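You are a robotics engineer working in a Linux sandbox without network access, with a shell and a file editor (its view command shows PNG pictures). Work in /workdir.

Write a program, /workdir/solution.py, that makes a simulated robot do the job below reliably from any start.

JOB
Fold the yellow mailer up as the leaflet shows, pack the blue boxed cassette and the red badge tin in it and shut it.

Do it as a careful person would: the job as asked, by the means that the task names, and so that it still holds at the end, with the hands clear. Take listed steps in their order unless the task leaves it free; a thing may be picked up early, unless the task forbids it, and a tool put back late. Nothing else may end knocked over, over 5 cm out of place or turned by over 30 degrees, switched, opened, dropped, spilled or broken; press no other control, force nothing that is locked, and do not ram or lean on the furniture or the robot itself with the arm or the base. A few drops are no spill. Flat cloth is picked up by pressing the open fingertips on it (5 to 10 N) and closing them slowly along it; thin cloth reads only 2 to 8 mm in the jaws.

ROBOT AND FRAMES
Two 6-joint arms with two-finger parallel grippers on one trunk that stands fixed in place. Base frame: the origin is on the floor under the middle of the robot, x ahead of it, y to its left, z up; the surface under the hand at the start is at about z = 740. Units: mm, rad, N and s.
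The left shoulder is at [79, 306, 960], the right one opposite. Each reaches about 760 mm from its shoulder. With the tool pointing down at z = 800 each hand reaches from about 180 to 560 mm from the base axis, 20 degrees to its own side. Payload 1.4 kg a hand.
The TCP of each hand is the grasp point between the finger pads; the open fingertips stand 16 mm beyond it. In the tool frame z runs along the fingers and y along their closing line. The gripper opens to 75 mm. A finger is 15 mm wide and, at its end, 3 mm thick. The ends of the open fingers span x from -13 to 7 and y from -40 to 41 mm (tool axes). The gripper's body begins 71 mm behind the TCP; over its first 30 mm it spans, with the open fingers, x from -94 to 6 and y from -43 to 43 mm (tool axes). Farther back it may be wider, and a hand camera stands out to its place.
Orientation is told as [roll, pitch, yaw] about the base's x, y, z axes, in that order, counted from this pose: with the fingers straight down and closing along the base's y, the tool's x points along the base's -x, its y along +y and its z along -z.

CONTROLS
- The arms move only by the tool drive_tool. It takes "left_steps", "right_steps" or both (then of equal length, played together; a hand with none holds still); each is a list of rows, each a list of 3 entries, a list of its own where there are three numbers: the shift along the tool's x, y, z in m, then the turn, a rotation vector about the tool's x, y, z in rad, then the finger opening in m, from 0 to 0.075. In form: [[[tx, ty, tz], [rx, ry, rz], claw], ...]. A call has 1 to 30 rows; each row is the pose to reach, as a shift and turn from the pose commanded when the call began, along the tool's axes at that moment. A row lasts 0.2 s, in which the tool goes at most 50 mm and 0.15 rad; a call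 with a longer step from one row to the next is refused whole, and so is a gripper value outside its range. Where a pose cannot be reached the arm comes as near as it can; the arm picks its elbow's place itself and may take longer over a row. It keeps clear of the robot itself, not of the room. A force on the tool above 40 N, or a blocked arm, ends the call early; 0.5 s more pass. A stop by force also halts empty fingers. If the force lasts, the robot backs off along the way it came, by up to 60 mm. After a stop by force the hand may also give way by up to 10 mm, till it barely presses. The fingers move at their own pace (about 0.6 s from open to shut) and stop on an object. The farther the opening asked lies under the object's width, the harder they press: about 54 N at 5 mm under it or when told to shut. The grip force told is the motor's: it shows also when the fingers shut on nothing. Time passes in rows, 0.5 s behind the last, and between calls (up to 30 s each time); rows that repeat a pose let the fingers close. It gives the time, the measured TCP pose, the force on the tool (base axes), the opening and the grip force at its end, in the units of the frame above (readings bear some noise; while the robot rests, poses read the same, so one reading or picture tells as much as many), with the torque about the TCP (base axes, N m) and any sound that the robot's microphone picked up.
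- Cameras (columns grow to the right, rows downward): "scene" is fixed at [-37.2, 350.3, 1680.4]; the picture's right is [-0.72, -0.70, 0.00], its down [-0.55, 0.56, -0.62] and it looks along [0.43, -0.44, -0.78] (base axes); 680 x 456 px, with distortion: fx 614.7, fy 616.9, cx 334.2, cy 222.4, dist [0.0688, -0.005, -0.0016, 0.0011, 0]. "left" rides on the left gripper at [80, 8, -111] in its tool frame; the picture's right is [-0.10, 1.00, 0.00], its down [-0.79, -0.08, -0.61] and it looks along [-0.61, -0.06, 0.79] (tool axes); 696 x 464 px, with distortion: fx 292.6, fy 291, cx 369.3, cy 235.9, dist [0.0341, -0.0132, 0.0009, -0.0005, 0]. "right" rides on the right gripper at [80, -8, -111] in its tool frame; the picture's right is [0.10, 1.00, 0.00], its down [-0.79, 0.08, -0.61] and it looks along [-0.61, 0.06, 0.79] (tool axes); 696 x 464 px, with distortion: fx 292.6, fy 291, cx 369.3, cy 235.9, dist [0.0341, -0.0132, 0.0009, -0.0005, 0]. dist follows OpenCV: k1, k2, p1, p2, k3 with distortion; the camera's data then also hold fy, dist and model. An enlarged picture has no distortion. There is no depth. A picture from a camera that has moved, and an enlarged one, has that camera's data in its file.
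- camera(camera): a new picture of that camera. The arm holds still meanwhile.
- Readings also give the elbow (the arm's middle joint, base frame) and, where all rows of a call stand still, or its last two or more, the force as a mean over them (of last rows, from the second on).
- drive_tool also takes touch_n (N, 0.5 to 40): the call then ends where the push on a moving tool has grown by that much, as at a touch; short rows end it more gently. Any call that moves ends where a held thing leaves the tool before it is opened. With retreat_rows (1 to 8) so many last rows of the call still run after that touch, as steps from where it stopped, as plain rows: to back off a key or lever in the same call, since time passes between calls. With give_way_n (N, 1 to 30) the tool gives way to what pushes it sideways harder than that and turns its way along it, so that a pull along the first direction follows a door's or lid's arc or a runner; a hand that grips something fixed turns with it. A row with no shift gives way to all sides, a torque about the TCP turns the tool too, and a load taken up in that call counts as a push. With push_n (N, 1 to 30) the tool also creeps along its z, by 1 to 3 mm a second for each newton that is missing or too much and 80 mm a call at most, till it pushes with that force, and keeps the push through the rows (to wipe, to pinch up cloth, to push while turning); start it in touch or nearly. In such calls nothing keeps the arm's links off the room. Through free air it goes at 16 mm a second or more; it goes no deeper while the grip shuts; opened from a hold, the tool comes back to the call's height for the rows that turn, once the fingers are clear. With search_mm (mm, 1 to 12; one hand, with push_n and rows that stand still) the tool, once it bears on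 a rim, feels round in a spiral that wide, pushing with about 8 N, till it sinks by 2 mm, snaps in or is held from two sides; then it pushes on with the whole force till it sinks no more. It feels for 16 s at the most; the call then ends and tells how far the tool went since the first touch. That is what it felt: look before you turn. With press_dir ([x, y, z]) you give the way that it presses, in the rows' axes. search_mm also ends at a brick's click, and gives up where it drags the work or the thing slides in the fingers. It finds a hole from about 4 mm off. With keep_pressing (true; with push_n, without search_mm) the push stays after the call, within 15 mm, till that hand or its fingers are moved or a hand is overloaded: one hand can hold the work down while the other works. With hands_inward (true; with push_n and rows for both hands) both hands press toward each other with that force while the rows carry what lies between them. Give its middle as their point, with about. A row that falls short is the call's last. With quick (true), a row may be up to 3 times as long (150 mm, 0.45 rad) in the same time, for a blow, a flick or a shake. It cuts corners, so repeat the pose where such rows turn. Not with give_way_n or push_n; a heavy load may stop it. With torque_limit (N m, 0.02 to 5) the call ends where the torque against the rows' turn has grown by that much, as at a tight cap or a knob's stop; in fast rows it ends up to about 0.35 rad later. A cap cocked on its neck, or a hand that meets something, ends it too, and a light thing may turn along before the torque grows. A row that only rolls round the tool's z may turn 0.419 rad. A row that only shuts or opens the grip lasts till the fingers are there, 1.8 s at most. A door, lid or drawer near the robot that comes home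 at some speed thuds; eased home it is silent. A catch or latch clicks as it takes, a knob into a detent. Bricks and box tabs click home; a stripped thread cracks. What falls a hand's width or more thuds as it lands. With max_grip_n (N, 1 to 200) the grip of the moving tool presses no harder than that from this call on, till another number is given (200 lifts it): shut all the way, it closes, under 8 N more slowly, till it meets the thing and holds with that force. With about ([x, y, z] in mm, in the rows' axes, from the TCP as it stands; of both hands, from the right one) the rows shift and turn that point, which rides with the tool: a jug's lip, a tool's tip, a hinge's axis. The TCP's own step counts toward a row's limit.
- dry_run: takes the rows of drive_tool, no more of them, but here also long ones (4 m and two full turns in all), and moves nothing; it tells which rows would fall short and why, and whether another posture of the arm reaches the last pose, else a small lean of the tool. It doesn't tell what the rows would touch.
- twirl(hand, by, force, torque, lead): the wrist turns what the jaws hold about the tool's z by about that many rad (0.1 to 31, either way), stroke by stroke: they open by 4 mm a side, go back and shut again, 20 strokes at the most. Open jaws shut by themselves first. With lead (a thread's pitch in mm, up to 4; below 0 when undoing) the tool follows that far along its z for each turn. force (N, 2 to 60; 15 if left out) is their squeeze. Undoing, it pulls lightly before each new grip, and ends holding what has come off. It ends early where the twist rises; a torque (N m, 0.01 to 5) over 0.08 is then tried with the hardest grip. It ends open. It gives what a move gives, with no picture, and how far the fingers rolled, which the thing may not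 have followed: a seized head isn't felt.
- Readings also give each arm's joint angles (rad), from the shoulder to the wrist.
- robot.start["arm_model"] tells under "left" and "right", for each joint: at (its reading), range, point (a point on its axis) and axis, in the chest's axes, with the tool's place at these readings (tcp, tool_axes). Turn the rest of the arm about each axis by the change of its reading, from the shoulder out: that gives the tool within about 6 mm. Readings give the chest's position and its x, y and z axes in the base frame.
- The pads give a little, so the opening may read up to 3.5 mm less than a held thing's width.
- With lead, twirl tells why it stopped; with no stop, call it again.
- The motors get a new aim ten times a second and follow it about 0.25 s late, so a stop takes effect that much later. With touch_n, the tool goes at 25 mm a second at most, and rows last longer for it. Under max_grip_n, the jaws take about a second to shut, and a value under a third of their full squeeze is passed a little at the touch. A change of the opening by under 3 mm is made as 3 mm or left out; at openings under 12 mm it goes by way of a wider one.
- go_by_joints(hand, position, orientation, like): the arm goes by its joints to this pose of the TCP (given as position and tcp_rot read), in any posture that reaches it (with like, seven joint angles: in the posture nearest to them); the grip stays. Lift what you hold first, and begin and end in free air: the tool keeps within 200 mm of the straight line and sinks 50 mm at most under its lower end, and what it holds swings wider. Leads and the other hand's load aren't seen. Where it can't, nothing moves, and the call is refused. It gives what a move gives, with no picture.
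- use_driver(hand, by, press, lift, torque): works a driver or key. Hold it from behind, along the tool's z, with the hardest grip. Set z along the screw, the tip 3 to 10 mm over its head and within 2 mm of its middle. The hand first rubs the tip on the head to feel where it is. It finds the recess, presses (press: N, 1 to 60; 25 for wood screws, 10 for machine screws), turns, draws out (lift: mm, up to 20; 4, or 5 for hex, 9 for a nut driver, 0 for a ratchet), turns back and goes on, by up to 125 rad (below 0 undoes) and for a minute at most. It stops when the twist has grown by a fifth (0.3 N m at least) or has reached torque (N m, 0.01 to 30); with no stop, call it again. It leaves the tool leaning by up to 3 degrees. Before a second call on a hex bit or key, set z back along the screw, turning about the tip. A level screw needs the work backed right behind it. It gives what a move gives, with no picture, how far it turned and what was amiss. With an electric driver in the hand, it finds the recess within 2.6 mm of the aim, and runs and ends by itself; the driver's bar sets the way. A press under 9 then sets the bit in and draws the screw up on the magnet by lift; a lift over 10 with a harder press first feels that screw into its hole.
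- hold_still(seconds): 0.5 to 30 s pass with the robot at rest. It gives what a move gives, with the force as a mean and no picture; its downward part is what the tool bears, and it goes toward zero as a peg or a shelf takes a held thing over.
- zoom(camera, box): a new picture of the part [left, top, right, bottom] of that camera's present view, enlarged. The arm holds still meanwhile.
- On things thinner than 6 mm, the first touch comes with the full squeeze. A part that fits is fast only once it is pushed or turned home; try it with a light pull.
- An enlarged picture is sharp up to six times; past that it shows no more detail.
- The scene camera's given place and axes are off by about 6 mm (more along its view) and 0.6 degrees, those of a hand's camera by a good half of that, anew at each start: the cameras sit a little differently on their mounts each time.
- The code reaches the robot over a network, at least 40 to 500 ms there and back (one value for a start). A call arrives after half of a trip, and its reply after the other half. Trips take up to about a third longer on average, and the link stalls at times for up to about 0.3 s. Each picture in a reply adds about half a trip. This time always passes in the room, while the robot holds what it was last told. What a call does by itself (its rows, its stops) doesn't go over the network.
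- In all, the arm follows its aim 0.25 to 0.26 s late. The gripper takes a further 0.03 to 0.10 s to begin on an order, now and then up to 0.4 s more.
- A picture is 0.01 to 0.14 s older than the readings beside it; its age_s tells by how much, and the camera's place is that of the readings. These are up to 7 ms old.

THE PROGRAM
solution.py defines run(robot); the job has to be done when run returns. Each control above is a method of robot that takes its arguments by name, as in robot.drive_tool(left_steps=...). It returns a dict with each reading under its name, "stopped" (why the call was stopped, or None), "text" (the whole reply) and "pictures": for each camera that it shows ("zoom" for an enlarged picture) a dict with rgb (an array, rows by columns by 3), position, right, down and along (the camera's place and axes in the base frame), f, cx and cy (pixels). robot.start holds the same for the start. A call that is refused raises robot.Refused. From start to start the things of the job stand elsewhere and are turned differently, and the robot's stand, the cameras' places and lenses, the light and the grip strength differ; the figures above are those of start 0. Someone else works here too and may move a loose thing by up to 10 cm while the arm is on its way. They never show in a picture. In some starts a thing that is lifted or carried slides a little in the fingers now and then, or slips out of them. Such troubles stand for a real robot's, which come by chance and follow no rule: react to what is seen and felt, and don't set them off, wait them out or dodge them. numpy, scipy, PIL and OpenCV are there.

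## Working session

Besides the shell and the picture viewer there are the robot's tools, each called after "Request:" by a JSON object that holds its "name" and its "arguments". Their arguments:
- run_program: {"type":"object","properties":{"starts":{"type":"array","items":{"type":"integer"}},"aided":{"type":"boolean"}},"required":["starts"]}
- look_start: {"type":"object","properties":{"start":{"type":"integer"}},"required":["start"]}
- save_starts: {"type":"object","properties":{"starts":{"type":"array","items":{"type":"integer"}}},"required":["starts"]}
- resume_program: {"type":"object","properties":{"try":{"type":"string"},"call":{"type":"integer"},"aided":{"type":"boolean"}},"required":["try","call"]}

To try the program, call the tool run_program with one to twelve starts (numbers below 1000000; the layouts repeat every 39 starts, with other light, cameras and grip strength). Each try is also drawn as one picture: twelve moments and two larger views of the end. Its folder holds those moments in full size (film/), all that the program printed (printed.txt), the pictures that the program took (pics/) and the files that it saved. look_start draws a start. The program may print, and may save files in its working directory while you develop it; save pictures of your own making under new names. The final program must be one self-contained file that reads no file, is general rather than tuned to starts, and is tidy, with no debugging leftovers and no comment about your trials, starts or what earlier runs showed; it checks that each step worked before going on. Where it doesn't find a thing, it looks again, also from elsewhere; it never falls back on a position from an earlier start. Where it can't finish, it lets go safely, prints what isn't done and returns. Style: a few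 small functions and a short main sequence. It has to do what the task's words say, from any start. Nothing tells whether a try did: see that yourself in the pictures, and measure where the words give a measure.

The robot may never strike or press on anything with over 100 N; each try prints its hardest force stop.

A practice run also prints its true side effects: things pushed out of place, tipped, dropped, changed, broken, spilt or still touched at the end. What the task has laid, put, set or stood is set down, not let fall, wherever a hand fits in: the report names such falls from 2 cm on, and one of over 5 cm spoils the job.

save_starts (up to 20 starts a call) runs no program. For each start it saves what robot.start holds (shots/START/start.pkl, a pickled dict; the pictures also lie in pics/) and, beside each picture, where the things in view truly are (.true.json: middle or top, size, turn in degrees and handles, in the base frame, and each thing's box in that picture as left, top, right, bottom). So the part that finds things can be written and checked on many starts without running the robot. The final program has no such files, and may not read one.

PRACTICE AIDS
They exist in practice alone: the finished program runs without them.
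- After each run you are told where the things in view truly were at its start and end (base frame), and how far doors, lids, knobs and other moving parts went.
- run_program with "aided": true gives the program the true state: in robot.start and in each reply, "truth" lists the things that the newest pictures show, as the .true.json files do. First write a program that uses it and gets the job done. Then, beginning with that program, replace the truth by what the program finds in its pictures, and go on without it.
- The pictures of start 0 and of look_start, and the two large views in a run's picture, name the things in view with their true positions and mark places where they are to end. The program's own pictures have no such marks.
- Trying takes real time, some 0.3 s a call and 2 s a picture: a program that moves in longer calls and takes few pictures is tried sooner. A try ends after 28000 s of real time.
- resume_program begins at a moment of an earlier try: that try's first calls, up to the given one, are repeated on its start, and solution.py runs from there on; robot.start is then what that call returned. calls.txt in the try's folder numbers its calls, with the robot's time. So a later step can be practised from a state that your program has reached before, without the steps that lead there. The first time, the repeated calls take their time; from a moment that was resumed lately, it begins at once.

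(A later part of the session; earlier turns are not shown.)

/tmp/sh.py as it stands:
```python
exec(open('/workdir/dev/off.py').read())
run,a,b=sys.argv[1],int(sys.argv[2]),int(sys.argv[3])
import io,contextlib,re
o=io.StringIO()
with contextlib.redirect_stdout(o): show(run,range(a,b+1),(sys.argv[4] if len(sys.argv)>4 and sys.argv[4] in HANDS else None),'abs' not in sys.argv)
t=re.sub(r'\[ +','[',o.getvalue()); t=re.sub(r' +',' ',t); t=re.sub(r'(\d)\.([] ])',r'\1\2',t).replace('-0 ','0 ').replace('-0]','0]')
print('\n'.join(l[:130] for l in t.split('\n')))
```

```bash
cd /workdir && cat lg; ./lg 069:45 "STEP rolling the left" 200 | head -80
```

```text
#!/bin/bash
# lg run:start [from-regex] [width]
r=${1%%:*}; s=${1##*:}; d=$(ls -d runs/${r}_start${s} | tail -n 1)
sed -n "/${2:-.}/,\$p" $d/log.txt | sed -E 's/\[ +/[/g; s/ +/ /g; s/([0-9])\.([] ])/\1\2/g; s/array//g' | cut -c1-${3:-200}
[416] STEP rolling the left wall t=792.0
[421] look l [89] 0s box [420 -77 -89] err [1 -2 0]
[429] look lr [91] 0s box [397 -129 -91] err [1 -1 -1]
[435] look l [90] 0s box [399 -129 -91] err [1 -3 -1]
[441] over l tips [-15 69 82 -15 69 82] lead [2 -0 -4] F [-4 5 7] gap 0.0 topR=85 innR=95 outL=90 topL=7 innL=34
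[444] ironed l tips [-15 32 45 -15 32 45] lead [2 22 23] F [-2 9 29] gap 0.0 topR=85 innR=95 feL=97 beL=97 outL=91 topL=99 innL=24
[449] raised l tips [1 53 73 1 80 46] lead [-3 -2 0] F [-0 2 -3] gap 38.0 topR=85 innR=95 outL=90 topL=59 innL=25
[451] bent l tips [1 52 50 1 80 23] lead [-3 0 -3] F [0 1 6] gap 39.3 topR=86 innR=95 outL=90 topL=92 innL=35
[457] squeezed l tips [2 71 6 2 80 6] lead [-5 5 -8] F [-1 0 12] gap 8.8 topR=86 outL=90 topL=76 innL=104
 [458] | heard: click, click
[464] pressed 2 l tips [4 76 65 4 76 65] lead [-0 -2 5] F [-4 3 21] gap 0.0 outL=90 topL=91 innL=89
[469] look l [90] 0s box [409 -134 -92] err [-0 -3 -1]
[473] STEP moving the box t=918.5
[479] look l [90] 0s box [409 -135 -92] err [2 -4 -1]
[487] look lr [88] 0s box [383 2 -89] err [2 -3 -1]
[487] STEP packing the cassette t=941.7
[490] seek cassette 0.95 upright (([524.9, 276.9]), ([-2.1])) ([520.0, 282.0, 783.0], -92.0, 90)
[494] closer cassette 0.96 (([524 , 278.6]), ([-2.6])) ([520.0, 282.0, 783.0], -92.0, 90)
[497] grasped l tips [138 274 52 154 273 52] lead [-1 -0 -1] F [0 -1 1] gap 16.8 ('blu', [520.0, 282.0, 784.0], -92.0, 90) ('red', [484.0, -416.0, 749.0], -170.0, 0)
[502] stood l tips [15 1 43 30 1 50] lead [0 -1 5] F [-2 -0 7] gap 16.8 ('blu', [405.0, 6.0, 778.0], -88.0, 115) ('red', [484.0, -416.0, 749.0], -170.0, 0)
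[507] packed? cassette 0.93 flat (([397.6, -3.1]), ([2.3])) ([394.0, 5.0, 751.0], -87.0, 180)
[510] look l [92] 0s box [390 -10 -97] err [4 -2 -0]
[510] STEP packing the tin t=986.7
[513] seek tin 0.88 flat (([477.8, -417.7]), ([0])) ([484.0, -416.0, 749.0], -170.0, 0)
[517] closer tin 0.88 (([480.2, -417.7]), ([0])) ([484.0, -416.0, 749.0], -170.0, 0)
[521] grasped r tips [165 -406 4 124 -380 4] lead [-1 0 -2] F [0 -0 3] gap 48.7 ('blu', [394.0, 5.0, 751.0], -87.0, 180) ('red', [485.0, -417.0, 749.0], -170.0, 0)
[526] stood r tips [30 1 23 -18 2 23] lead [-3 -1 6] F [-1 -4 7] gap 48.7 lid=-35 topR=86 ('blu', [306.0, 182.0, 769.0], -87.0, 156) ('red', [397.0, -12.0, 767.0], -138.0, 1)
 [529] | heard: thud, thud
[531] packed? tin 0.76 flat (([399.7, -15.8]), ([0])) ([402.0, -15.0, 749.0], -137.0, 0)
[534] look r NOT FOUND [0, 0] 0s box [390 -10 -97] err [241 -307 60] TILT 136
[534] PROBLEM the mailer does not look as it should survey:808 < is_packed:1345 < pack_tin:1409 t=1027.2
[541] look lr NOT FOUND [0, 0] 1s box [390 -10 -97] err [241 -307 60] TILT 136
[542] look lr NOT FOUND [0, 0] 0s box [185 -230 -192] err [36 -527 -35] TILT 136
[542] PROBLEM the right hand cannot reach [140 -497 984] readings_for:679 < swing:729 < stand_back:801 < find_mailer:1602 t=1034.9
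[549] look lr NOT FOUND [0, 0] 1s box [185 -230 -192] err [36 -527 -35] TILT 136
[550] look lr NOT FOUND [0, 0] 0s box [-35 -450 -170] err [-184 -747 -13] TILT 136
[550] PROBLEM the right hand cannot reach [-80 -717 984] readings_for:679 < swing:729 < stand_back:801 < find_mailer:1602 t=1048.5
[554] PROBLEM the right hand cannot reach [-75 -638 915] readings_for:679 < swing:729 < stand_back:801 < find_mailer:1602 t=1059.2
[558] PROBLEM the right hand cannot reach [-75 -638 915] readings_for:679 < swing:729 < stand_back:801 < find_mailer:1602 t=1064.2
Stopped: the right hand cannot reach [-75 -638 915]. Not done: packing the tin
```

View /workdir/runs/069_start45/film.png

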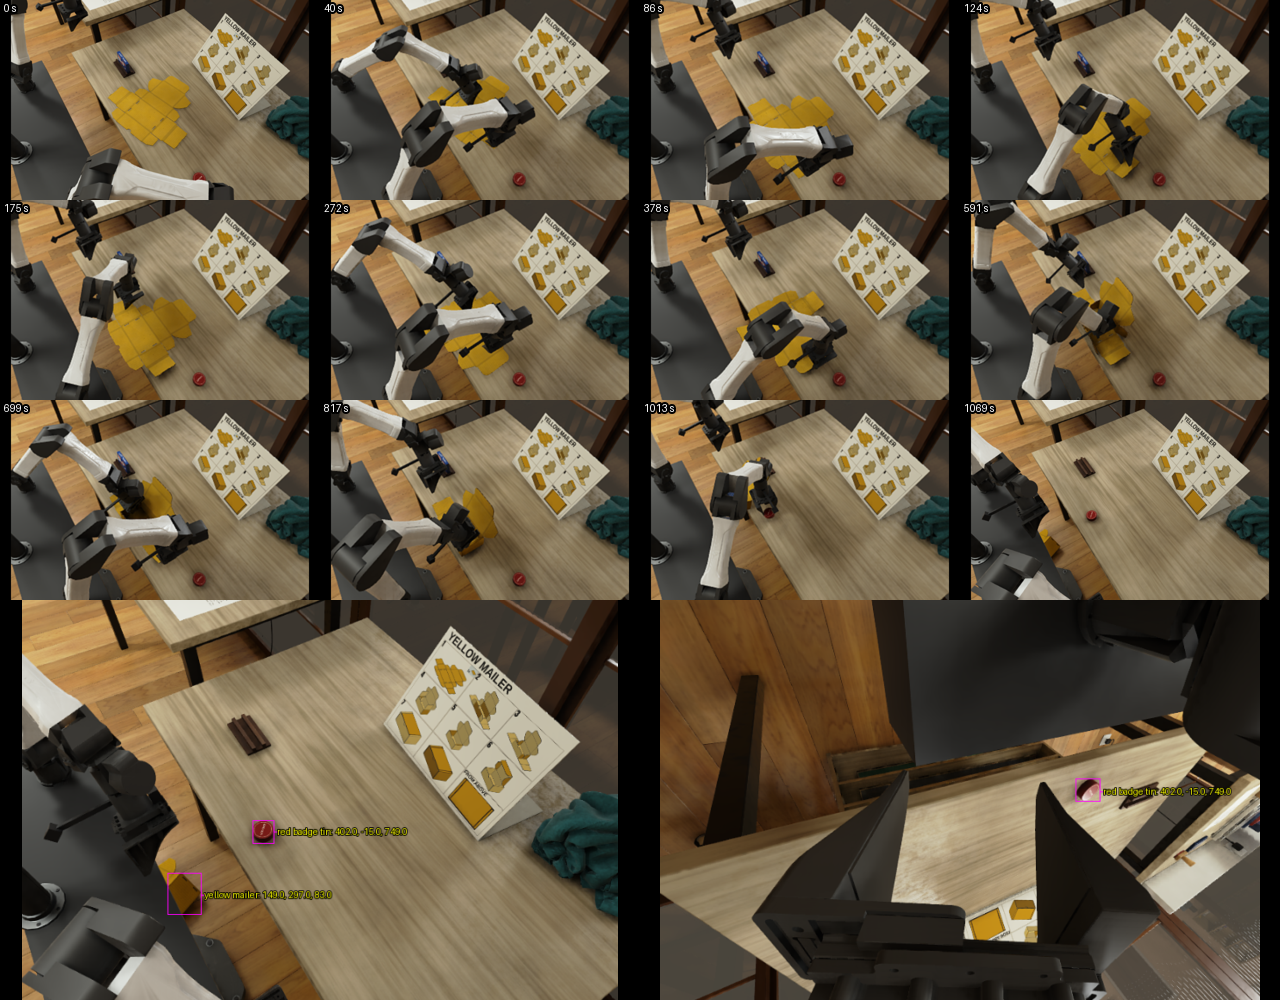

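```bash
cd /workdir && python3 /tmp/sh.py 069:45 497 527 | cut -c1-170; ./lg 069:48 "STEP moving the box" 220 | head -24; python3 /tmp/sh.py 069:48 505 512 | cut -c1-170; ls runs/069_start48 | head -50
```

```text
498 l tips [-12 -3 120 4 -3 124] lead [0 3 1] [1 0 1] F [-6 8 -1] 
499 l tips [-13 -1 120 3 -1 123] lead [0 3 2] [0 0 0] F [3 -3 0] 
500 l tips [11 1 47 27 1 54] lead [4 -1 1] [0 -1 0] F [-5 6 1] 
501 l tips [15 1 43 30 1 50] lead [0 -1 5] [0 0 0] F [-2 0 7] 4 
504 l tips [-32 0 25 19 0 27] lead [-1 0 -1] [0 1 0] F [-7 6 2] 
505 l tips [-37 -3 107 13 -3 117] lead [0 3 3] [1 -1 1] F [6 -6 -1] 
506 l tips [-59 8 115 15 8 130] lead [0 2 2] [0 0 0] F [6 -6 -1] 
508 l tips [-59 121 118 14 122 132] lead [2 -2 0] [-1 -1 -1] F [3 -4 0] 
509 l tips [-35 152 175 -32 217 139] lead [-3 -4 3] [-1 1 1] F [4 1 0] 
511 l tips [-98 330 174 -109 402 160] lead [-5 3 2] [1 0 -1] F [0 0 -3] 
512 r tips [124 -434 137 114 -360 132] lead [4 -3 -1] [-1 -1 -1] F [-6 2 -1] 
514 r tips [172 -413 86 110 -371 76] lead [-1 -1 -1] [-1 1 2] F [-8 1 0] 
515 r tips [174 -413 36 111 -372 36] lead [-2 0 -2] [0 1 1] F [-9 1 1] 
516 r tips [172 -413 35 109 -372 34] lead [-1 0 -2] [0 0 1] F [1 0 2] 
518 r tips [172 -413 5 110 -372 5] lead [1 0 -2] [0 0 0] F [-3 0 2] 
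519 r tips [173 -414 3 110 -373 3] lead [1 0 -2] [0 0 1] F [-8 1 3] 
520 r tips [165 -406 4 124 -380 4] lead [-1 0 -2] [0 0 1] F [0 0 3] 
522 r tips [26 0 86 -22 0 85] lead [-4 -1 0] [0 1 0] F [-8 -9 0] 
523 r tips [22 -2 85 -26 -2 84] lead [-2 1 1] [0 1 0] F [4 4 0] 
524 r tips [27 0 32 -21 0 32] lead [0 0 -3] [0 1 0] F [-1 -1 4] 
525 r tips [30 1 23 -18 2 23] lead [-3 -1 6] [0 1 0] F [-1 -4 7] 4 
527 r tips [38 2 24 -24 2 23] lead [-4 -2 6] [-1 1 0] F [3 1 2] 

[485] STEP moving the box t=967.4
[491] look l [86] 0s box [391 -97 -92] err [15 -7 -1]
[499] look lr [88] 0s box [387 2 -90] err [13 -5 -1]
[499] STEP packing the cassette t=990.8
[502] seek cassette 0.94 upright (([457.3, 314.6]), ([-3.5])) ([443.0, 321.0, 783.0], -93.0, 90)
[505] closer cassette 0.94 (([458.6, 317.8]), ([-4.2])) ([443.0, 321.0, 783.0], -93.0, 90)
[509] grasped l tips [65 315 52 82 314 52] lead [0 1 -0] F [-0 -1 2] gap 16.7 ('blu', [443.0, 321.0, 783.0], -93.0, 90) ('red', [380.0, -375.0, 749.0], 171.0, 0)
[510] PROBLEM stopped in row 7 (left hand): the held thing left the tool; pack_cassette:1381 t=1013.4
[518] look lr [90] 0s box [387 2 -90] err [13 -5 -1]
[520] packed? cassette 0 None None ([382.0, 315.0, 759.0], -78.0, 167)
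[523] look l [90] 0s box [388 2 -90] err [14 -5 -1]
[526] seek cassette 0.9 flat (([405.8, 306.5]), ([13.6])) ([382.0, 315.0, 759.0], -78.0, 167)
[528] seek cassette 0.91 flat (([397.9, 315.9]), ([12.4])) ([382.0, 315.0, 759.0], -78.0, 167)
[532] closer cassette 0.93 (([398.5, 306.2]), ([11.9])) ([382.0, 315.0, 759.0], -78.0, 167)
[535] grasped l tips [8 305 52 8 305 52] lead [3 -1 0] F [2 -0 -0] gap 0.0 ('blu', [382.0, 315.0, 759.0], -78.0, 167) ('red', [380.0, -375.0, 749.0], 171.0, 0)
[535] PROBLEM the fingers missed the cassette take:1332 < pack_cassette:1373 t=1056.3
[543] look lr [88] 0s box [387 2 -90] err [13 -5 -1]
[546] seek cassette 0.91 flat (([402.1, 309.1]), ([12.9])) ([382.0, 315.0, 759.0], -78.0, 167)
[550] closer cassette 0.91 (([399 , 304.5]), ([12.2])) ([382.0, 315.0, 759.0], -78.0, 167)
[553] grasped l tips [14 301 53 14 301 53] lead [0 0 -1] F [0 1 2] gap 0.0 ('blu', [382.0, 315.0, 759.0], -78.0, 167) ('red', [380.0, -375.0, 749.0], 171.0, 0)
[553] PROBLEM the fingers missed the cassette take:1332 < pack_cassette:1373 t=1087.2
[561] look lr [87] 0s box [388 2 -90] err [14 -5 -1]
[564] seek cassette 0.91 flat (([402.9, 310.6]), ([12.9])) ([382.0, 315.0, 759.0], -78.0, 167)
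[568] closer cassette 0.91 (([398.8, 304.8]), ([11.6])) ([382.0, 315.0, 759.0], -78.0, 167)
506 l tips [36 317 55 110 311 55] lead [1 1 -2] [0 0 -1] F [-1 0 3] 
507 l tips [36 318 53 111 312 53] lead [0 1 -2] [0 0 -1] F [-2 0 2] 
508 l tips [65 315 52 82 314 52] lead [0 1 0] [0 0 0] F [0 -1 2] 
510 l tips [71 309 126 71 309 126] lead [0 0 0] [0 0 0] F [2 0 0] raised
511 l tips [71 309 126 71 309 126] lead [0 0 0] [0 0 0] F [0 0 0] 
512 l tips [65 308 223 65 308 223] lead [-3 1 2] [0 0 0] F [0 1 -4] 

calls.txt
film
film.png
fit0000.jpg
fit0003.jpg
fit0006.jpg
fit0009.jpg
fit0037.jpg
fit0042.jpg
fit0046.jpg
fit0054.jpg
fit0058.jpg
fit0063.jpg
fit0073.jpg
fit0076.jpg
fit0086.jpg
fit0089.jpg
fit0099.jpg
fit0105.jpg
fit0119.jpg
fit0124.jpg
fit0136.jpg
fit0141.jpg
fit0156.jpg
fit0161.jpg
fit0172.jpg
fit0175.jpg
fit0185.jpg
fit0188.jpg
fit0199.jpg
fit0204.jpg
fit0208.jpg
fit0221.jpg
fit0226.jpg
fit0236.jpg
fit0239.jpg
fit0249.jpg
fit0252.jpg
fit0262.jpg
fit0267.jpg
fit0285.jpg
fit0292.jpg
fit0308.jpg
fit0319.jpg
fit0324.jpg
fit0333.jpg
fit0342.jpg
fit0351.jpg
fit0360.jpg
fit0369.jpg
```

View /workdir/runs/069_start48/film.png

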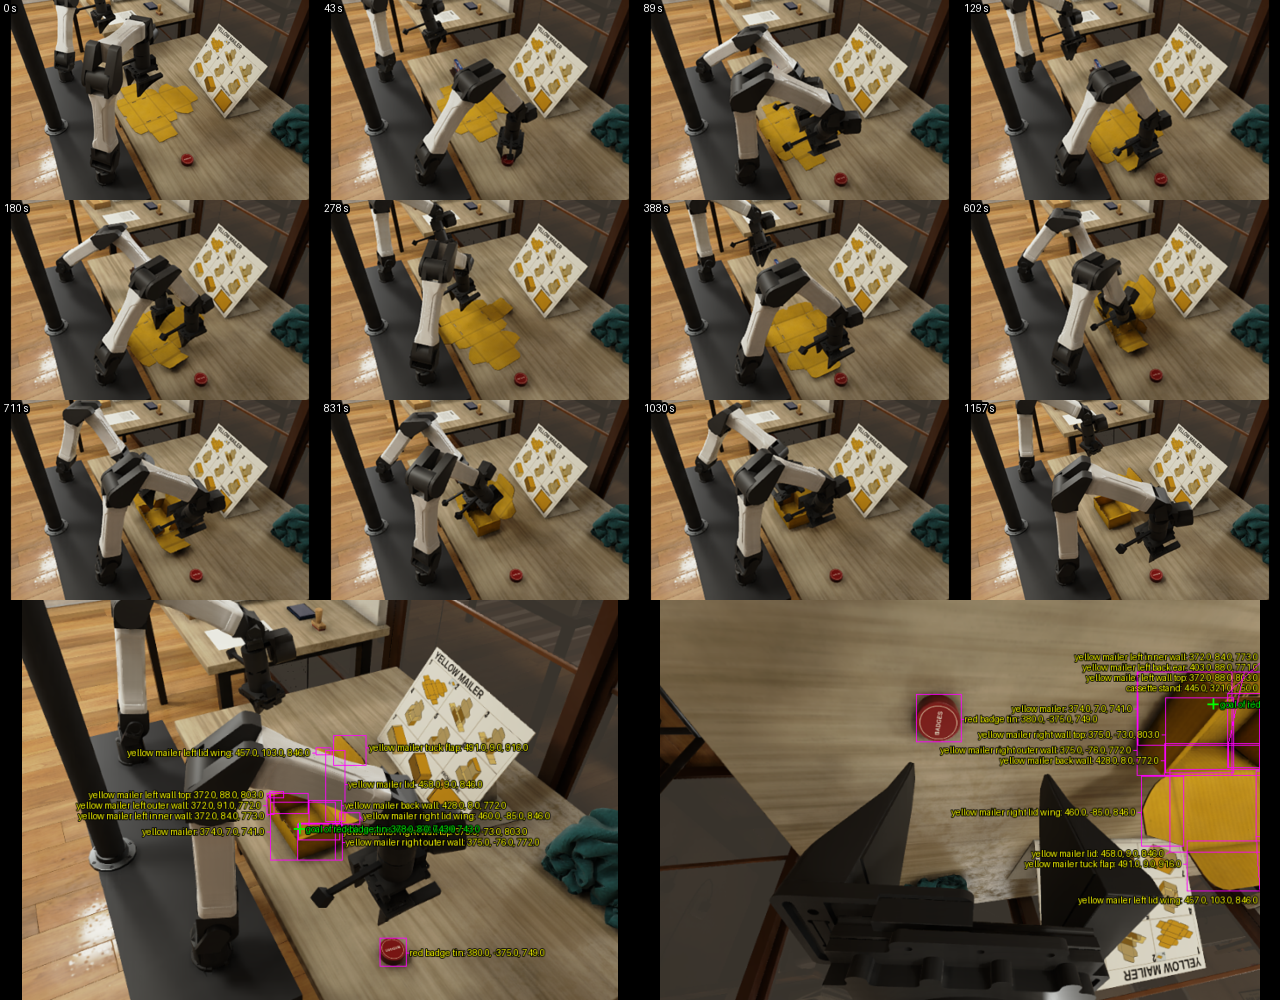

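```bash
cd /workdir && ./lg 069:41 "STEP turning in the right" 230 | head -48
```

```text
[362] STEP turning in the right ears t=604.9
[369] look r [85] 0s box [392 -58 -92] err [3 8 1]
[376] bent r tips [-35 -46 20 -35 -46 20] lead [-5 -4 -7] F [0 -1 3] gap 0.0 front=84 feR=160 feL=107
[379] look r [83] 0s box [393 -56 -92] err [3 9 1] feR 92/96 feL 96/107!
[385] bent r tips [38 -46 20 38 -46 20] lead [-5 -5 -9] F [-1 1 5] gap 0.0 front=86 back=69 beR=152 feL=110
[388] look r [87] 0s box [395 -57 -92] err [5 9 1] front 80/86! back 69/69 beR 94/91 feL 96/110!
[392] STEP rolling the right wall t=675.1
[408] nipped l tips [1 81 11 1 83 11] lead [-2 -0 -18] F [-5 0 18] gap 2.4 front=88 back=82 feL=90 beL=82
[409] look r [86] 0s box [402 -57 -93] err [1 8 1] front 89/88 back 81/82 feL 89/90
[418] over r tips [-11 -67 86 -11 -67 86] lead [-2 -2 -8] F [-2 -2 4] gap 0.0 outR=83 topR=4 innR=48 feL=94 beL=82
[421] ironed r tips [-13 -33 52 -13 -33 52] lead [0 -21 16] F [-2 -10 28] gap 0.0 front=85 feR=122 beR=104 outR=92 topR=70 innR=34 feL=94 beL=81
[426] raised r tips [-1 -78 47 -1 -51 74] lead [-2 -0 -1] F [1 -1 -5] gap 38.1 front=85 outR=87 topR=40 innR=47 feL=94 beL=81
[428] bent r tips [-2 -78 23 -2 -51 51] lead [-0 -2 -4] F [1 -1 5] gap 38.6 front=85 beR=89 outR=87 topR=59 innR=72 feL=94 beL=81
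[434] squeezed r tips [-0 -78 2 -0 -69 3] lead [-2 -7 -4] F [-3 3 12] gap 9.7 front=85 feR=90 outR=90 topR=58 innR=121 feL=94 beL=80
[440] pressed 0 r tips [0 -67 64 0 -67 64] lead [0 -7 6] F [-7 -0 23] gap 0.0 front=85 feR=90 beR=105 outR=58 topR=41 innR=76 feL=94 beL=80
[448] pressed 0 r tips [-27 -71 64 -27 -71 64] lead [2 -2 6] F [-5 1 23] gap 0.0 front=85 feR=90 beR=102 outR=56 topR=42 innR=76 feL=94 beL=80
[455] pressed 0 r tips [23 -69 63 23 -69 63] lead [-1 -4 6] F [-8 -2 23] gap 0.0 front=85 feR=90 beR=107 outR=58 topR=41 innR=76 feL=94 beL=80
[457] PROBLEM the tabs do not click into their slots press_home:1231 < roll_side:1209 < roll_right:1269 t=802.3
[466] look lr [84] 0s box [409 -52 -94] err [4 8 1] outR 53/53 topR 46/40 innR 63/70! beL 80/80
[481] nipped l tips [-0 79 5 -0 81 5] lead [-1 0 -12] F [-1 -1 17] gap 2.4 front=93 back=89 feR=90 topR=40 innR=70 beL=90
[482] look r [80, 19] 0s box [412 -50 -95] err [1 10 1] front 93/93 back 88/89 beL 88/90
[489] over r tips [-13 -69 80 -13 -69 80] lead [1 0 -2] F [-0 -2 3] gap 0.0 front=87 feR=90 topR=40 innR=70
 [490] row 30 (right hand): FORCE 40 N | 
[491] ironed r tips [-12 -37 58 -12 -37 58] lead [0 0 0] F [-2 -6 9] gap 0.0 back=92 feR=159 beR=157 outR=68 topR=35 innR=82
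[496] raised r tips [2 -79 48 2 -52 75] lead [-4 1 -2] F [1 -1 -4] gap 38.1 front=87 outR=90 topR=38 innR=70
[498] bent r tips [-1 -79 21 -1 -52 48] lead [-2 -1 -2] F [-1 -2 7] gap 38.1 front=87 outR=89 topR=50 innR=86
[504] squeezed r tips [-4 -83 5 -4 -75 5] lead [1 -2 -7] F [-6 -0 26] gap 8.4 front=87 feR=90 outR=90 topR=62 innR=118 feL=93
[511] pressed 0 r tips [-3 -77 63 -3 -77 63] lead [0 0 8] F [-5 0 23] gap 0.0 front=87 beR=97 topR=36 innR=84
[519] pressed 0 r tips [-29 -78 63 -29 -78 63] lead [2 0 7] F [-9 -2 23] gap 0.0 front=87 feR=104 beR=104 topR=37 innR=84
[526] pressed 0 r tips [18 -79 63 18 -79 63] lead [0 1 7] F [-6 1 23] gap 0.0 front=87 feR=102 beR=102 topR=39 innR=82
[528] PROBLEM the tabs do not click into their slots press_home:1231 < roll_side:1209 < roll_right:1269 t=936.2
[537] look lr [87] 0s box [427 -60 -92] err [5 7 1] front 87 outR 54/53 topR 50/39! innR 58/70!
[552] nipped l tips [1 78 4 1 80 4] lead [-2 1 -11] F [-5 1 17] gap 2.7 front=92 back=92 topR=38 innR=70 feL=90
[553] look r [81] 0s box [427 -58 -93] err [1 11 1] front 93/92 back 91/92 topR 51/38! innR 57/70!
[560] over r tips [-13 -70 79 -13 -70 79] lead [1 1 -1] F [0 -2 2] gap 0.0 front=87 topR=38 innR=70
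[563] ironed r tips [-18 -38 50 -18 -38 50] lead [6 -16 19] F [-1 -14 30] gap 0.0 feR=160 beR=160 outR=70 topR=31 innR=86
[568] raised r tips [3 -83 44 3 -56 71] lead [-6 5 2] F [2 -3 -6] gap 38.1 front=87 outR=91 topR=38 innR=70
[570] bent r tips [2 -84 21 2 -56 47] lead [-5 4 -1] F [-4 -5 10] gap 38.3 front=87 outR=91 innR=86
[576] squeezed r tips [-0 -84 7 -0 -75 7] lead [-2 -1 -9] F [-8 -2 25] gap 8.6 front=87 back=86 feR=90 beR=90 outR=90 topR=70 innR=110
[582] pressed 0 r tips [-1 -79 62 -1 -79 62] lead [1 -1 8] F [-8 -3 24] gap 0.0 front=87 back=86 feR=91 beR=90 topR=46 innR=74
[590] pressed 0 r tips [-27 -81 63 -27 -81 63] lead [3 1 8] F [-6 -2 23] gap 0.0 front=87 back=86 feR=92 topR=46 innR=74
[597] pressed 0 r tips [22 -82 62 22 -82 62] lead [0 4 8] F [-8 -3 22] gap 0.0 front=87 back=86 topR=46 innR=74
[599] PROBLEM the tabs do not click into their slots press_home:1231 < roll_side:1209 < roll_right:1269 t=1073.5
[608] look lr [85] 0s box [435 -62 -92] err [5 7 1] front 87/87 back 86 outR 52/51 topR 58/44! innR 55/70!
[623] nipped l tips [2 77 4 2 80 4] lead [-2 2 -11] F [-3 0 18] gap 2.7 front=93 back=93 feR=93 topR=44 innR=70
[624] look r [79, 79] 1s box [434 -61 -91] err [1 10 2] front 93/93 back 91/93 topR 59/44! innR 54/70!
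[631] over r tips [-12 -70 79 -12 -70 79] lead [0 1 -1] F [0 -2 3] gap 0.0 front=87 back=87 feR=93 topR=44 innR=70
[634] ironed r tips [-17 -37 50 -17 -37 50] lead [4 -17 18] F [-2 -12 30] gap 0.0 feR=160 beR=160 outR=69 topR=32 innR=85
```

```bash
cd /workdir && ./lg 069:50 "STEP bending the left" 200 | head -44; echo; ./lg 069:52 "STEP shutting" 200 | head -44
```

```text
[464] STEP bending the left wing t=845.5
[469] look l [74, 74] 0s box [385 2 -89] err [12 9 1] topL 90/81! innL 90/98!
[475] twisted l tips [69 67 113 68 73 114] lead [-0 1 -0] F [-5 4 0] gap 6.2 winL=92 topL=81 innL=98
[479] look lr [79, 80, 79, 80] 3s box [387 2 -89] err [13 9 1] winL 49/48 topL 90/81!
[487] squeezed l tips [64 38 115 78 39 108] lead [1 -2 1] F [-2 2 1] gap 15.2 winL=161 topL=81
[491] look lr [81] 0s box [389 1 -89] err [13 8 2] winL 98/96 topL 90/81!
[495] STEP bending the right wing t=914.9
[500] look r [82] 0s box [388 1 -89] err [12 8 2] topL 90/81! innL 90/99!
[506] twisted r tips [67 -75 114 68 -70 114] lead [-1 1 -1] F [0 -2 0] gap 5.5 winR=94 topL=82 innL=99
[510] look lr [80] 0s box [391 1 -89] err [14 9 2] lid -23/-26 winR 48/49 topL 90/82! innL 90/99!
[517] squeezed r tips [75 -41 106 60 -41 113] lead [2 2 1] F [2 -2 -2] gap 16.1 winR=159 topL=82 innL=99
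[521] look lr [80] 1s box [391 2 -89] err [13 10 2] winR 97/95 topL 90/82! innL 90/99!
[525] STEP shutting the lid t=979.4
[528] look lr [86] 0s box [390 1 -89] err [12 9 2] winR 97/95 winL 97/96 topL 90/82! innL 90/98!
[533] look l [88] 0s box [385 2 -91] err [14 8 2] innL 90/98!
[562] cupped l tips [-38 -17 71 3 -17 86] lead [-3 -5 -5] F [-4 5 7] gap 44.2 lid=67 tuck=132 topL=82
[564] low l tips [-64 -20 69 6 -19 73] lead [-14 2 -7] F [-4 4 7] gap 69.9 lid=79 tuck=99 topL=82
[566] shut l tips [-64 -20 68 6 -19 72] lead [-14 2 -6] F [-2 2 13] gap 69.7 lid=79 tuck=99 topL=82
[572] look lr [84] 1s box [381 4 -93] err [13 9 1] lid 67 tuck 100 topL 90/82! innL 90/98!
[572] PROBLEM the lid springs open shut_lid:1582 t=1043.8
[579] look lr [89] 0s box [382 4 -93] err [14 9 1] topL 90/82! innL 90/98!
[582] look lr [89] 1s box [382 4 -93] err [14 9 1] winR 112/95! winL 101/96 topL 90/82! innL 90/98!
[587] look l [89] 0s box [377 5 -94] err [14 9 2] winR 112/95! innL 90/98!
[607] PROBLEM the lid does not come down tuck_in:1551 < lower_lid:1556 < shut_lid:1580 t=1090.0
[616] look lr [16, 13, 73, 75] 4s box [369 47 -127] err [13 9 1] lid 21/22 tuck 95/96 winR 112/77! winL 97/96 topL 90/82! innL 90/98!
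[619] look lr [77, 78] 3s box [368 46 -127] err [12 8 1] winR 78/77 winL 96/96 topL 90/82!
[623] look l [72, 72] 0s box [366 48 -128] err [11 9 1] innL 90/98!
[623] PROBLEM the left hand cannot reach [316 53 981] readings_for:679 < swing:729 < tuck_in:1541 < lower_lid:1556 < shut_lid:1580 t=1116.7
[631] look lr [78, 77] 1s box [373 51 -128] err [19 12 2] topL 90/82!
[634] look lr [77, 79] 1s box [368 48 -129] err [14 9 1] winR 79/77 winL 96/96 topL 90/82!
 [636] | right hand out of reach, approached as far as the arm can: row 1 (row 1: the arm would meet the robot's body; short by 22.0 mm and 0.052 rad)
 [637] | right hand out of reach, approached as far as the arm can: row 1 (row 1: the arm would meet the robot's body; short by 21.0 mm and 0.0 rad)
 [638] | right hand out of reach, approached as far as the arm can: row 1 (row 1: the arm would meet the robot's body; short by 21.0 mm and 0.0 rad)
 [639] | right hand out of reach, approached as far as the arm can: row 1 (row 1: the arm would meet the robot's body; short by 21.0 mm and 0.0 rad)
 [640] | right hand out of reach, approached as far as the arm can: row 1 (row 1: the arm would meet the robot's body; short by 6.0 mm and 0.0 rad)
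[641] look l [72, 72] 1s box [368 48 -128] err [14 9 2] topL 90/82!
[641] PROBLEM the left hand cannot reach [318 54 981] readings_for:679 < swing:729 < tuck_in:1541 < lower_lid:1556 < shut_lid:1580 t=1135.7
[649] look lr [77, 76] 1s box [369 49 -128] err [15 10 2] topL 90/82!
[652] look lr [81] 0s box [366 47 -128] err [12 8 2] winR 78/77 winL 95/96 topL 90/82!
 [653] | right hand out of reach, approached as far as the arm can: row 5 (row 5: the arm would meet the robot's body; short by 5.0 mm and 0.052 rad)
 [654] row 3 (right hand): FORCE 53 N (hand on the robot's body) | 
[654] PROBLEM stopped in row 3 (right hand): the force on the tool passed back_up:1502 < tuck_in:1533 < lower_lid:1556 < shut_lid:1580 t=1150.7
Stopped: stopped in row 3 (right hand): the force on the tool passed its limit at 53 N (the readings are from after the stop) (hand on the robot's body); the commanded pose is now the measured one. No

[593] STEP shutting the lid t=1123.2
[596] look lr [86] 1s box [391 -4 -89] err [1 7 1] winR 98/97 winL 98/97 topL 90/82! innL 90/97!
[601] look l [91] 0s box [387 -4 -90] err [2 7 1] innL 90/97!
[631] cupped l tips [-42 -19 70 2 -19 83] lead [2 -0 2] F [4 -4 -0] gap 45.5 lid=-27 topL=82 innL=97
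[633] low l tips [-76 -18 64 -6 -18 65] lead [-2 0 -1] F [-6 5 1] gap 69.7 lid=-27 topL=82 innL=97
[635] shut l tips [-76 -16 39 -7 -16 39] lead [-1 -2 25] F [-4 4 14] gap 69.5 lid=-27 topL=82 innL=97
[641] look lr [82] 2s box [378 7 -93] err [1 7 1] lid -26 tuck 26 winL 98/79! topL 90/82! innL 91/97!
[641] PROBLEM the lid springs open shut_lid:1582 t=1190.7
[648] look lr [83] 0s box [378 7 -93] err [1 7 1] winL 97/79! topL 90/82! innL 91/97!
[651] look lr [84] 1s box [378 7 -93] err [1 7 1] winR 97/97 winL 84/79 topL 90/82! innL 91/97!
[656] look l [91] 0s box [374 8 -94] err [1 7 1] innL 91/97!
[680] PROBLEM the lid does not come down tuck_in:1551 < lower_lid:1556 < shut_lid:1580 t=1246.0
[689] look lr [81] 0s box [348 12 -97] err [1 6 1] lid 7 tuck 78/79 topL 90/83!
[692] look lr [82] 1s box [348 12 -97] err [1 6 1] winR 95/96 winL 84/85 topL 90/83!
[703] look lr [84] 0s box [384 2 -90] err [2 7 1] lid 1 topL 90/83!
[708] look l [93] 0s box [380 3 -91] err [2 7 2]
[737] cupped l tips [-41 -18 69 1 -18 83] lead [1 -3 -3] F [-2 3 8] gap 43.7 lid=71 tuck=126 topL=83
[739] low l tips [-65 -22 66 5 -21 70] lead [-13 4 -4] F [-4 5 4] gap 70.4 lid=83 tuck=96 topL=83
[741] shut l tips [-65 -22 59 5 -21 63] lead [-13 3 3] F [-1 0 14] gap 70.2 lid=91 tuck=88 topL=83
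[747] look lr [71, 71, 71, 71] 9s box [377 4 -91] err [0 7 1] lid 86 tuck 86 topL 90/83!
[752] home l tips [-29 1 60 -29 1 60] lead [1 -1 26] F [-0 5 19] gap 0.0 lid=91 topL=83 innL=96
[758] look lr [72, 72] 6s box [378 3 -91] err [1 6 1] lid 87 winR 96/96 winL 92/89 topL 90/83!
DONE 1382.8
```

```bash
cd /workdir && ./lg 069:50 "STEP moving the box" 220 | head -22; for s in 44 46 47 50 51 52 54 56 78; do ./lg 069:$s "STEP packing the cass" 260 | grep -E "packed\? |shut l|look lr.*" | grep -A1 -E "packed\? tin|shut l" | grep -v "^--" | cut -c1-150; done 2>&1 | head -70; cat /tmp/pic.py | head -30
```

```text
[404] STEP moving the box t=747.6
[409] look l [91] 0s box [421 -57 -91] err [13 8 1] topL 90/81! innL 90/98!
[417] look lr [90] 0s box [387 4 -89] err [14 10 1] topL 90/81! innL 90/98!
[417] STEP packing the cassette t=767.1
[420] seek cassette 0.95 upright (([486.7, 344.2]), ([0.2])) ([484.0, 333.0, 783.0], -92.0, 90)
[423] closer cassette 0.9 (([484.1, 337.8]), ([-0.1])) ([484.0, 333.0, 783.0], -92.0, 90)
[427] grasped l tips [95 332 52 112 332 52] lead [0 -0 -1] F [0 1 3] gap 16.6 topL=81 innL=98 ('blu', [483.0, 333.0, 783.0], -92.0, 90) ('red', [448.0, -416.0, 749.0], 165.0, 0)
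[433] stood l tips [14 -0 45 29 -0 52] lead [1 0 3] F [-2 1 7] gap 16.6 topL=81 innL=98 ('blu', [401.0, 3.0, 778.0], -91.0, 114) ('red', [448.0, -416.0, 749.0], 165.0, 0)
[438] packed? cassette 0.92 flat (([398.3, 6.6]), ([0.9])) ([386.0, 5.0, 751.0], -90.0, 180)
[441] look l [91] 0s box [387 3 -89] err [14 9 2] topL 90/81! innL 90/98!
[441] STEP packing the tin t=809.8
[444] seek tin 0.84 flat (([465.3, -400.6]), ([0])) ([448.0, -416.0, 749.0], 165.0, 0)
[447] closer tin 0.87 (([470.7, -402.2]), ([0])) ([448.0, -416.0, 749.0], 165.0, 0)
[451] grasped r tips [96 -423 4 60 -391 4] lead [0 -1 -1] F [4 -2 2] gap 48.3 topL=81 innL=98 ('blu', [386.0, 5.0, 751.0], -90.0, 180) ('red', [448.0, -417.0, 749.0], 165.0, 0)
[456] stood r tips [27 -1 26 -22 -1 26] lead [0 1 3] F [-1 -1 7] gap 48.3 topL=81 innL=98 ('blu', [386.0, 5.0, 751.0], -90.0, 180) ('red', [380.0, -10.0, 769.0], -154.0, 0)
[461] packed? tin 0.93 flat (([390.2, 4 ]), ([0])) ([380.0, -10.0, 769.0], -154.0, 0)
[464] look r [83] 0s box [382 3 -88] err [9 9 3] topL 90/81!
[464] STEP moving the box to the middle t=845.5
[464] STEP bending the left wing t=845.5
[469] look l [74, 74] 0s box [385 2 -89] err [12 9 1] topL 90/81! innL 90/98!
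[475] twisted l tips [69 67 113 68 73 114] lead [-0 1 -0] F [-5 4 0] gap 6.2 winL=92 topL=81 innL=98
[479] look lr [79, 80, 79, 80] 3s box [387 2 -89] err [13 9 1] winL 49/48 topL 90/81!
[533] packed? tin 0.92 flat (([390.7, 1.5]), ([0])) ([397.0, -7.0, 769.0], -175.0, 0)
[553] look lr [78, 79, 77, 78] 4s box [387 1 -89] err [-4 5 0] topR 91/83! innR 91/98! winL 46/50
[641] shut l tips [-66 -21 60 4 -21 64] lead [-12 3 2] F [1 -1 15] gap 70.3 lid=91 tuck=88 topR=83 innR=97
[647] look lr [73, 73, 73, 73] 9s box [385 6 -90] err [-4 5 1] lid 86 tuck 86 topR 91/83!
[500] packed? tin 0.94 flat (([393.2, 1.4]), ([0])) ([392.0, -10.0, 769.0], -138.0, 0)
[518] look lr [82] 0s box [392 -0 -91] err [4 7 1] winL 50/50
[605] shut l tips [-64 -21 60 5 -21 64] lead [-13 3 2] F [2 -1 13] gap 69.7 lid=91 tuck=88
[611] look lr [75, 74, 72, 72] 9s box [391 2 -92] err [3 8 2] lid 87/91 tuck 85
[518] packed? tin 0.94 flat (([387 , 4.6]), ([0])) ([389.0, -10.0, 769.0], -125.0, 0)
[536] look lr [81] 1s box [387 0 -89] err [3 7 0] topR 91/84! winL 50/51
[627] shut l tips [-65 -21 60 4 -21 64] lead [-13 3 2] F [-2 4 14] gap 69.7 lid=91 tuck=88 topR=84
[633] look lr [72, 72, 72, 72] 8s box [385 6 -91] err [3 9 1] lid 87 tuck 86 topR 91/84!
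[461] packed? tin 0.93 flat (([390.2, 4 ]), ([0])) ([380.0, -10.0, 769.0], -154.0, 0)
[479] look lr [79, 80, 79, 80] 3s box [387 2 -89] err [13 9 1] winL 49/48 topL 90/81!
[566] shut l tips [-64 -20 68 6 -19 72] lead [-14 2 -6] F [-2 2 13] gap 69.7 lid=79 tuck=99 topL=82
[572] look lr [84] 1s box [381 4 -93] err [13 9 1] lid 67 tuck 100 topL 90/82! innL 90/98!
[604] packed? tin 0.93 flat (([386.2, -0.7]), ([0])) ([399.0, -4.0, 769.0], -153.0, 0)
[622] look lr [80] 0s box [386 -1 -90] err [-7 1 0] lid -23/-24 winL 47/48 topL 90/80!
[711] shut l tips [-64 -22 58 6 -22 62] lead [-14 4 4] F [-2 0 13] gap 70.2 lid=91 tuck=88 topL=81
[717] look lr [74, 74, 74, 74] 9s box [382 -2 -91] err [-8 1 1] lid 86 tuck 87 topL 90/81! innL 90/98!
[529] packed? tin 0.93 flat (([388.7, 2.5]), ([0])) ([390.0, -14.0, 769.0], -135.0, 0)
[548] look lr [80, 79, 79, 80] 4s box [388 -2 -89] err [1 8 1] lid -25/-27 winL 48/51 topL 90/82! innL 90/97!
[635] shut l tips [-76 -16 39 -7 -16 39] lead [-1 -2 25] F [-4 4 14] gap 69.5 lid=-27 topL=82 innL=97
[641] look lr [82] 2s box [378 7 -93] err [1 7 1] lid -26 tuck 26 winL 98/79! topL 90/82! innL 91/97!
[741] shut l tips [-65 -22 59 5 -21 63] lead [-13 3 3] F [-1 0 14] gap 70.2 lid=91 tuck=88 topL=83
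[747] look lr [71, 71, 71, 71] 9s box [377 4 -91] err [0 7 1] lid 86 tuck 86 topL 90/83!
[595] packed? tin 0.94 flat (([394 , -0.3]), ([0])) ([392.0, -5.0, 769.0], -133.0, 0)
[613] look lr [80, 80, 80, 80] 4s box [389 2 -89] err [2 2 -0] lid -24/-26 winL 50/50
[699] shut l tips [-66 -22 59 3 -22 63] lead [-12 4 3] F [0 -1 14] gap 69.5 lid=91 tuck=88 topR=84 innR=95
[705] look lr [72, 72, 72, 72] 8s box [389 5 -90] err [3 3 -0] lid 86/91 tuck 86
[558] packed? tin 0.91 flat (([392.4, 7.2]), ([0])) ([392.0, -6.0, 769.0], -145.0, 0)
[576] look lr [82] 0s box [388 2 -91] err [8 4 0] winL 49/50
[665] shut l tips [-65 -22 60 5 -22 64] lead [-13 4 2] F [1 -1 14] gap 70.2 lid=91 tuck=88
[671] look lr [78, 78, 78, 78] 8s box [385 5 -93] err [8 5 1] lid 87 tuck 85
[545] packed? tin 0.94 flat (([392 , -41.4]), ([0])) ([393.0, -42.0, 769.0], -112.0, 0)
[562] look lr [87] 0s box [387 0 -89] err [8 -3 -1]
[671] shut l tips [-66 -21 59 5 -20 63] lead [-12 3 3] F [-0 2 14] gap 70.2 lid=91 tuck=88 topR=86
[677] look lr [80] 2s box [379 -3 -90] err [4 -5 -1] lid 89 tuck 85
exec(open('/workdir/dev/off.py').read())
ims=[]
for a in sys.argv[1:]:
    run,n,cam=a.rsplit(':',2)
    im=picture(run,{'l':'left','r':'right'}[cam],{'call':int(n)})['rgb']
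    ims.append((255*(im/255)**0.7).astype(np.uint8)[...,::-1])
if len(ims)%2: ims.append(ims[0]*0)
cv2.imwrite('/tmp/o.jpg',np.vstack([np.hstack(ims[i:i+2]) for i in range(0,len(ims),2)]))
```

```bash
cd /workdir && cat dev/dbg.py | sed -n 1,196p | cut -c1-190
```

```text
# ================================================================ development only
import pickle, copy, builtins, traceback, time
np.set_printoptions(suppress=True, precision=1, linewidth=220)
TRUTH, RIG, COUNT = {}, [], [0]
_LOG = open('log.txt', 'a') if __name__ != '__main__' else None
THINGS = ('yellow mailer', 'blue boxed cassette', 'red badge tin')
TNAME = {'front': 'front wall', 'back': 'back wall', 'lid': 'lid', 'tuck': 'tuck flap'}
for _s, _w in ((1, 'right'), (-1, 'left')):
    TNAME.update({('front ear', _s): _w + ' front ear', ('back ear', _s): _w + ' back ear', ('wing', _s): _w + ' lid wing',
                  ('outer', _s): _w + ' outer wall', ('top', _s): _w + ' wall top', ('inner', _s): _w + ' inner wall'})


def log(*a):
    builtins.print(*a, file=_LOG, flush=True)


def print(*a):
    builtins.print(*a); log(*a)


def short(n):
    return n if isinstance(n, str) else {'front ear': 'fe', 'back ear': 'be'}.get(n[0], n[0][:3]) + ('R' if n[1] > 0 else 'L')


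def overlay(world, view, scale=1):
    im = np.clip(view.rgb, 0, 255)
    im = (255 * (im / 255) ** 0.8).astype(np.uint8)
    if scale != 1: im = cv2.resize(im, None, fx=scale, fy=scale, interpolation=cv2.INTER_CUBIC)
    if not hasattr(view, 'pose'): view.pose = world.camera(view)
    _, _, pixels, across = world.edges(view, world.x)
    if len(pixels):
        off, hit = find_edges(view, pixels, across, np.full(len(pixels), 3.0))
        for p, o, h in zip(pixels, off, hit):
            cv2.circle(im, tuple(np.round((p + .5) * scale - .5).astype(int)), 1, (0, 0, 255) if h and abs(o) < 1.8 else (255, 0, 0), -1)
    cs, _ = cv2.findContours(view.mask, cv2.RETR_LIST, cv2.CHAIN_APPROX_SIMPLE)
    cv2.drawContours(im, [(c * scale).astype(np.int32) for c in cs], -1, (0, 160, 0), 1)
    return im[..., ::-1]


def snapshot(rig):
    return ({k: v for k, v in rig.world.__dict__.items() if k != 'chains'},
            {k: v for k, v in rig.__dict__.items() if k not in ('robot', 'world', 'reply')})


def dump(name, what):
    with open(name, 'ab') as f: pickle.dump(what, f)


def loads(path):
    out = []
    with open(path, 'rb') as f:
        while True:
            try: out.append(pickle.load(f))
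            except EOFError: return out


class Spy:
    def __init__(self, robot, n=0):
        self._r = robot; self.start = robot.start; self.n = n; self.Refused = robot.Refused; self.keep(robot.start)
    def keep(self, r):
        self.t = r.get('t') or self.__dict__.get('t', 0)
        if r.get('pictures'):
            self.fresh = {t['name'].replace('yellow mailer ', ''): t for t in r.get('truth', [])}
            TRUTH.update(self.fresh)
            for p in r['pictures'].values(): p['call'], p['truth'] = self.n, self.fresh
    def __getattr__(self, name):
        def call(**kw):
            if RIG: dump('states.pkl', (self.n, *snapshot(RIG[0])))
            self.n += 1
            try: r = getattr(self._r, name)(**kw)
            except self.Refused as e:
                log(f'   [{self.n}] {name} REFUSED', str(e)[:200]); raise
            self.keep(r)
            odd = [l for l in r['text'].split('\n') if not l.startswith(('t:', 'left_', 'right_', 'chest', 'left joints', 'right joints', 'taken', 'stop')) and 'f, cx and cy' not in l]
            odd = [l for l in odd if not any(w in l for w in ('keeps pressing', 'pushes with', 'mean force', 'averaged'))]
            st = str(r['stopped'] or '').replace('stopped in ', '').replace('; the commanded pose is now the measured one', '').replace('(the readings are from after the stop)', '').replace(
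            if odd or (st and 'held thing' not in st): log(f'   [{self.n}]', st, '|', ' / '.join(odd)[:300])
            return r
        return call


def where():
    import sys
    return ' < '.join(f'{f.name}:{f.lineno}' for f in traceback.extract_tb(sys.exc_info()[2])[::-1] if f.name not in ('<lambda>', 'call', 'attempt', 'play', '_p', 'move'))


def truly(name):
    t = TRUTH.get({'tin': THINGS[2], 'cassette': THINGS[1]}[name])
    return t and (t['centre'], t['yaw'], t['tilt'])


def trace(*a):
    rig = RIG[0]
    if a[0] == 'STEP':
        rig.step = [n for n, _ in STEPS].index(a[1])
    if a[0] in ('STEP', 'PROBLEM'):
        dump('steps.pkl', (rig.robot.n, a[0], *snapshot(rig)))
        a += (f't={rig.robot.t}',)
    if a[0] == 'PROBLEM': a = (a[0], a[1][:60], *a[2:])
    log(f'[{rig.robot.n}]', *[round(float(v), 1) if isinstance(v, float) and abs(v) > 1 else v for v in a])


_view_init = View.__init__
def _vi(self, camera, picture, joints, gaps):
    _view_init(self, camera, picture, joints, gaps); self.args = (camera, {k: v for k, v in picture.items() if k != 'rgb'}, joints, gaps)
View.__init__ = _vi


_locate = World.locate
def _loc(W, views):
    before = copy.deepcopy({k: v for k, v in W.__dict__.items() if k != 'chains'})
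    t0 = time.process_time()
    ok = _locate(W, views)
    t0 = time.process_time() - t0
    if not _LOG: return ok
    n = RIG[0].robot.n
    seen = {}
    for v in views: seen.update(v.args[1].get('truth', {}))
    dump('looks.pkl', (n, before, [v.args for v in views], W.x, ok))
    ims = [cv2.copyMakeBorder(i := overlay(W, v), 0, max(0, 464 - i.shape[0]), 0, 0, 0)[:464] for v in views]
    cv2.imwrite(f'fit{n:04d}.jpg', np.hstack(ims))
    s = f'[{n}] look {"".join(v.camera[0] for v in views)} {"" if ok else "NOT FOUND "}{W.shares} {t0:.0f}s box {W.x[:3].round()}'
    m = seen.get('yellow mailer')
    if m:
        e = W.x[:3] - (*m['centre'][:2], m['yaw']); e[2] = (e[2] + 180) % 360 - 180
        s += f' err {e.round()}' + (f' TILT {m["tilt"]}' if m['tilt'] > 2 else '')
    for k, name in enumerate(NAMES[1:]):
        t, a = seen.get(TNAME[name]), W.angle(name)
        fresh = name in before['unsure']
        if t and abs(a - t['now']) > 6: s += f' {short(name)} {a:.0f}/{t["now"]:.0f}!'
        elif t and (fresh or abs(a - before['seen'][k]) > 4): s += f' {short(name)} {a:.0f}/{t["now"]:.0f}'
        elif not t and (fresh or abs(a - before['seen'][k]) > 4): s += f' {short(name)} {a:.0f}'
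    log(s)
    return ok
World.locate = _loc


_play = Rig.play
def _p(self, tracks, **o):
    out = 'raised'
    try:
        out = _play(self, tracks, **o)
    finally:
        if _LOG:
            dump('moves.pkl', dict(n=self.robot.n, out=out, opts=o, command=dict(self.command), joints=dict(self.joints), raw={k: v for k, v in self.reply.items() if k not in ('pictures', 't
    return out
Rig.play = _p


def watch(rig, tag, hand, cam=None):
    if not WATCH: return
    B = inv(rig.spot()); g = rig.gaps[hand] / 2
    rig.clicks += str(rig.robot.camera(camera=cam or hand).get('heard')).count('click')
    f = rig.robot.fresh
    log(f'[{rig.robot.n}]', tag, hand[0], 'tips', carry(B @ rig.pose(hand), [(1.5, -g, TIP), (1.5, g, TIP)]).ravel().round(), 'lead', (carry(B @ rig.aim(hand), (0, 0, TIP)) - carry(B @ rig.p
        'F', np.round(rig.reply[hand + '_ft_force']), 'gap', rig.gaps[hand],
        ' '.join(f'{short(n)}={f[TNAME[n]]["now"]:.0f}' for n in NAMES[1:] if TNAME[n] in f and abs(f[TNAME[n]]['now'] - rig.world.angle(n)) > 4),
        *[(k[:3], t['centre'], t['yaw'], t['tilt']) for k, t in f.items() if k in THINGS[1:] and tag in ('grasped', 'stood')])


WATCH, RESUME, LAST, ONCE = True, [], 99, False
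_Rig, _run = Rig, run


def run(robot):
    global Rig, STEPS
    first = 0
    if RESUME:
        def d(c):
            return sum(abs(np.degrees(robot.start[h + '_joint angles'])[JOINTS] - c[1][3]['joints'][h]).sum() for h in HANDS)
        cands = [(r, s) for r, n in RESUME for s in loads(f'/workdir/runs/{r}/steps.pkl') if s[0] == n][::-1]
        name, (n, kind, w, r) = min(cands, key=d)
        start = pickle.load(open(f'/workdir/runs/{name}/start.pkl', 'rb'))
        spy = Spy(robot, n); spy.start = start
        rig = _Rig(spy); rig.world.__dict__.update(w); rig.__dict__.update(r); rig.reply = robot.start
        first = rig.step
        log('resumed', name, n, kind, round(d((name, (n, kind, w, r))), 1))
    else:
        spy = Spy(robot); start = robot.start; rig = _Rig(spy); kind = 'STEP'
    pickle.dump(start, open('start.pkl', 'wb'))
    RIG.append(rig)
    try:
        if kind == 'PROBLEM':
            let_go(rig); find_mailer(rig)
        for k, (name, step) in list(enumerate(STEPS))[first:LAST + 1]:
            trace('STEP', name)
            problem = attempt(rig, step) if not ONCE else step(rig)
            if problem:
                attempt(rig, let_go)
                print(f'Stopped: {problem}. Not done:', name)
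                return
        print('DONE', rig.robot.t)
    except Exception:
        print(traceback.format_exc()[-300:])
```

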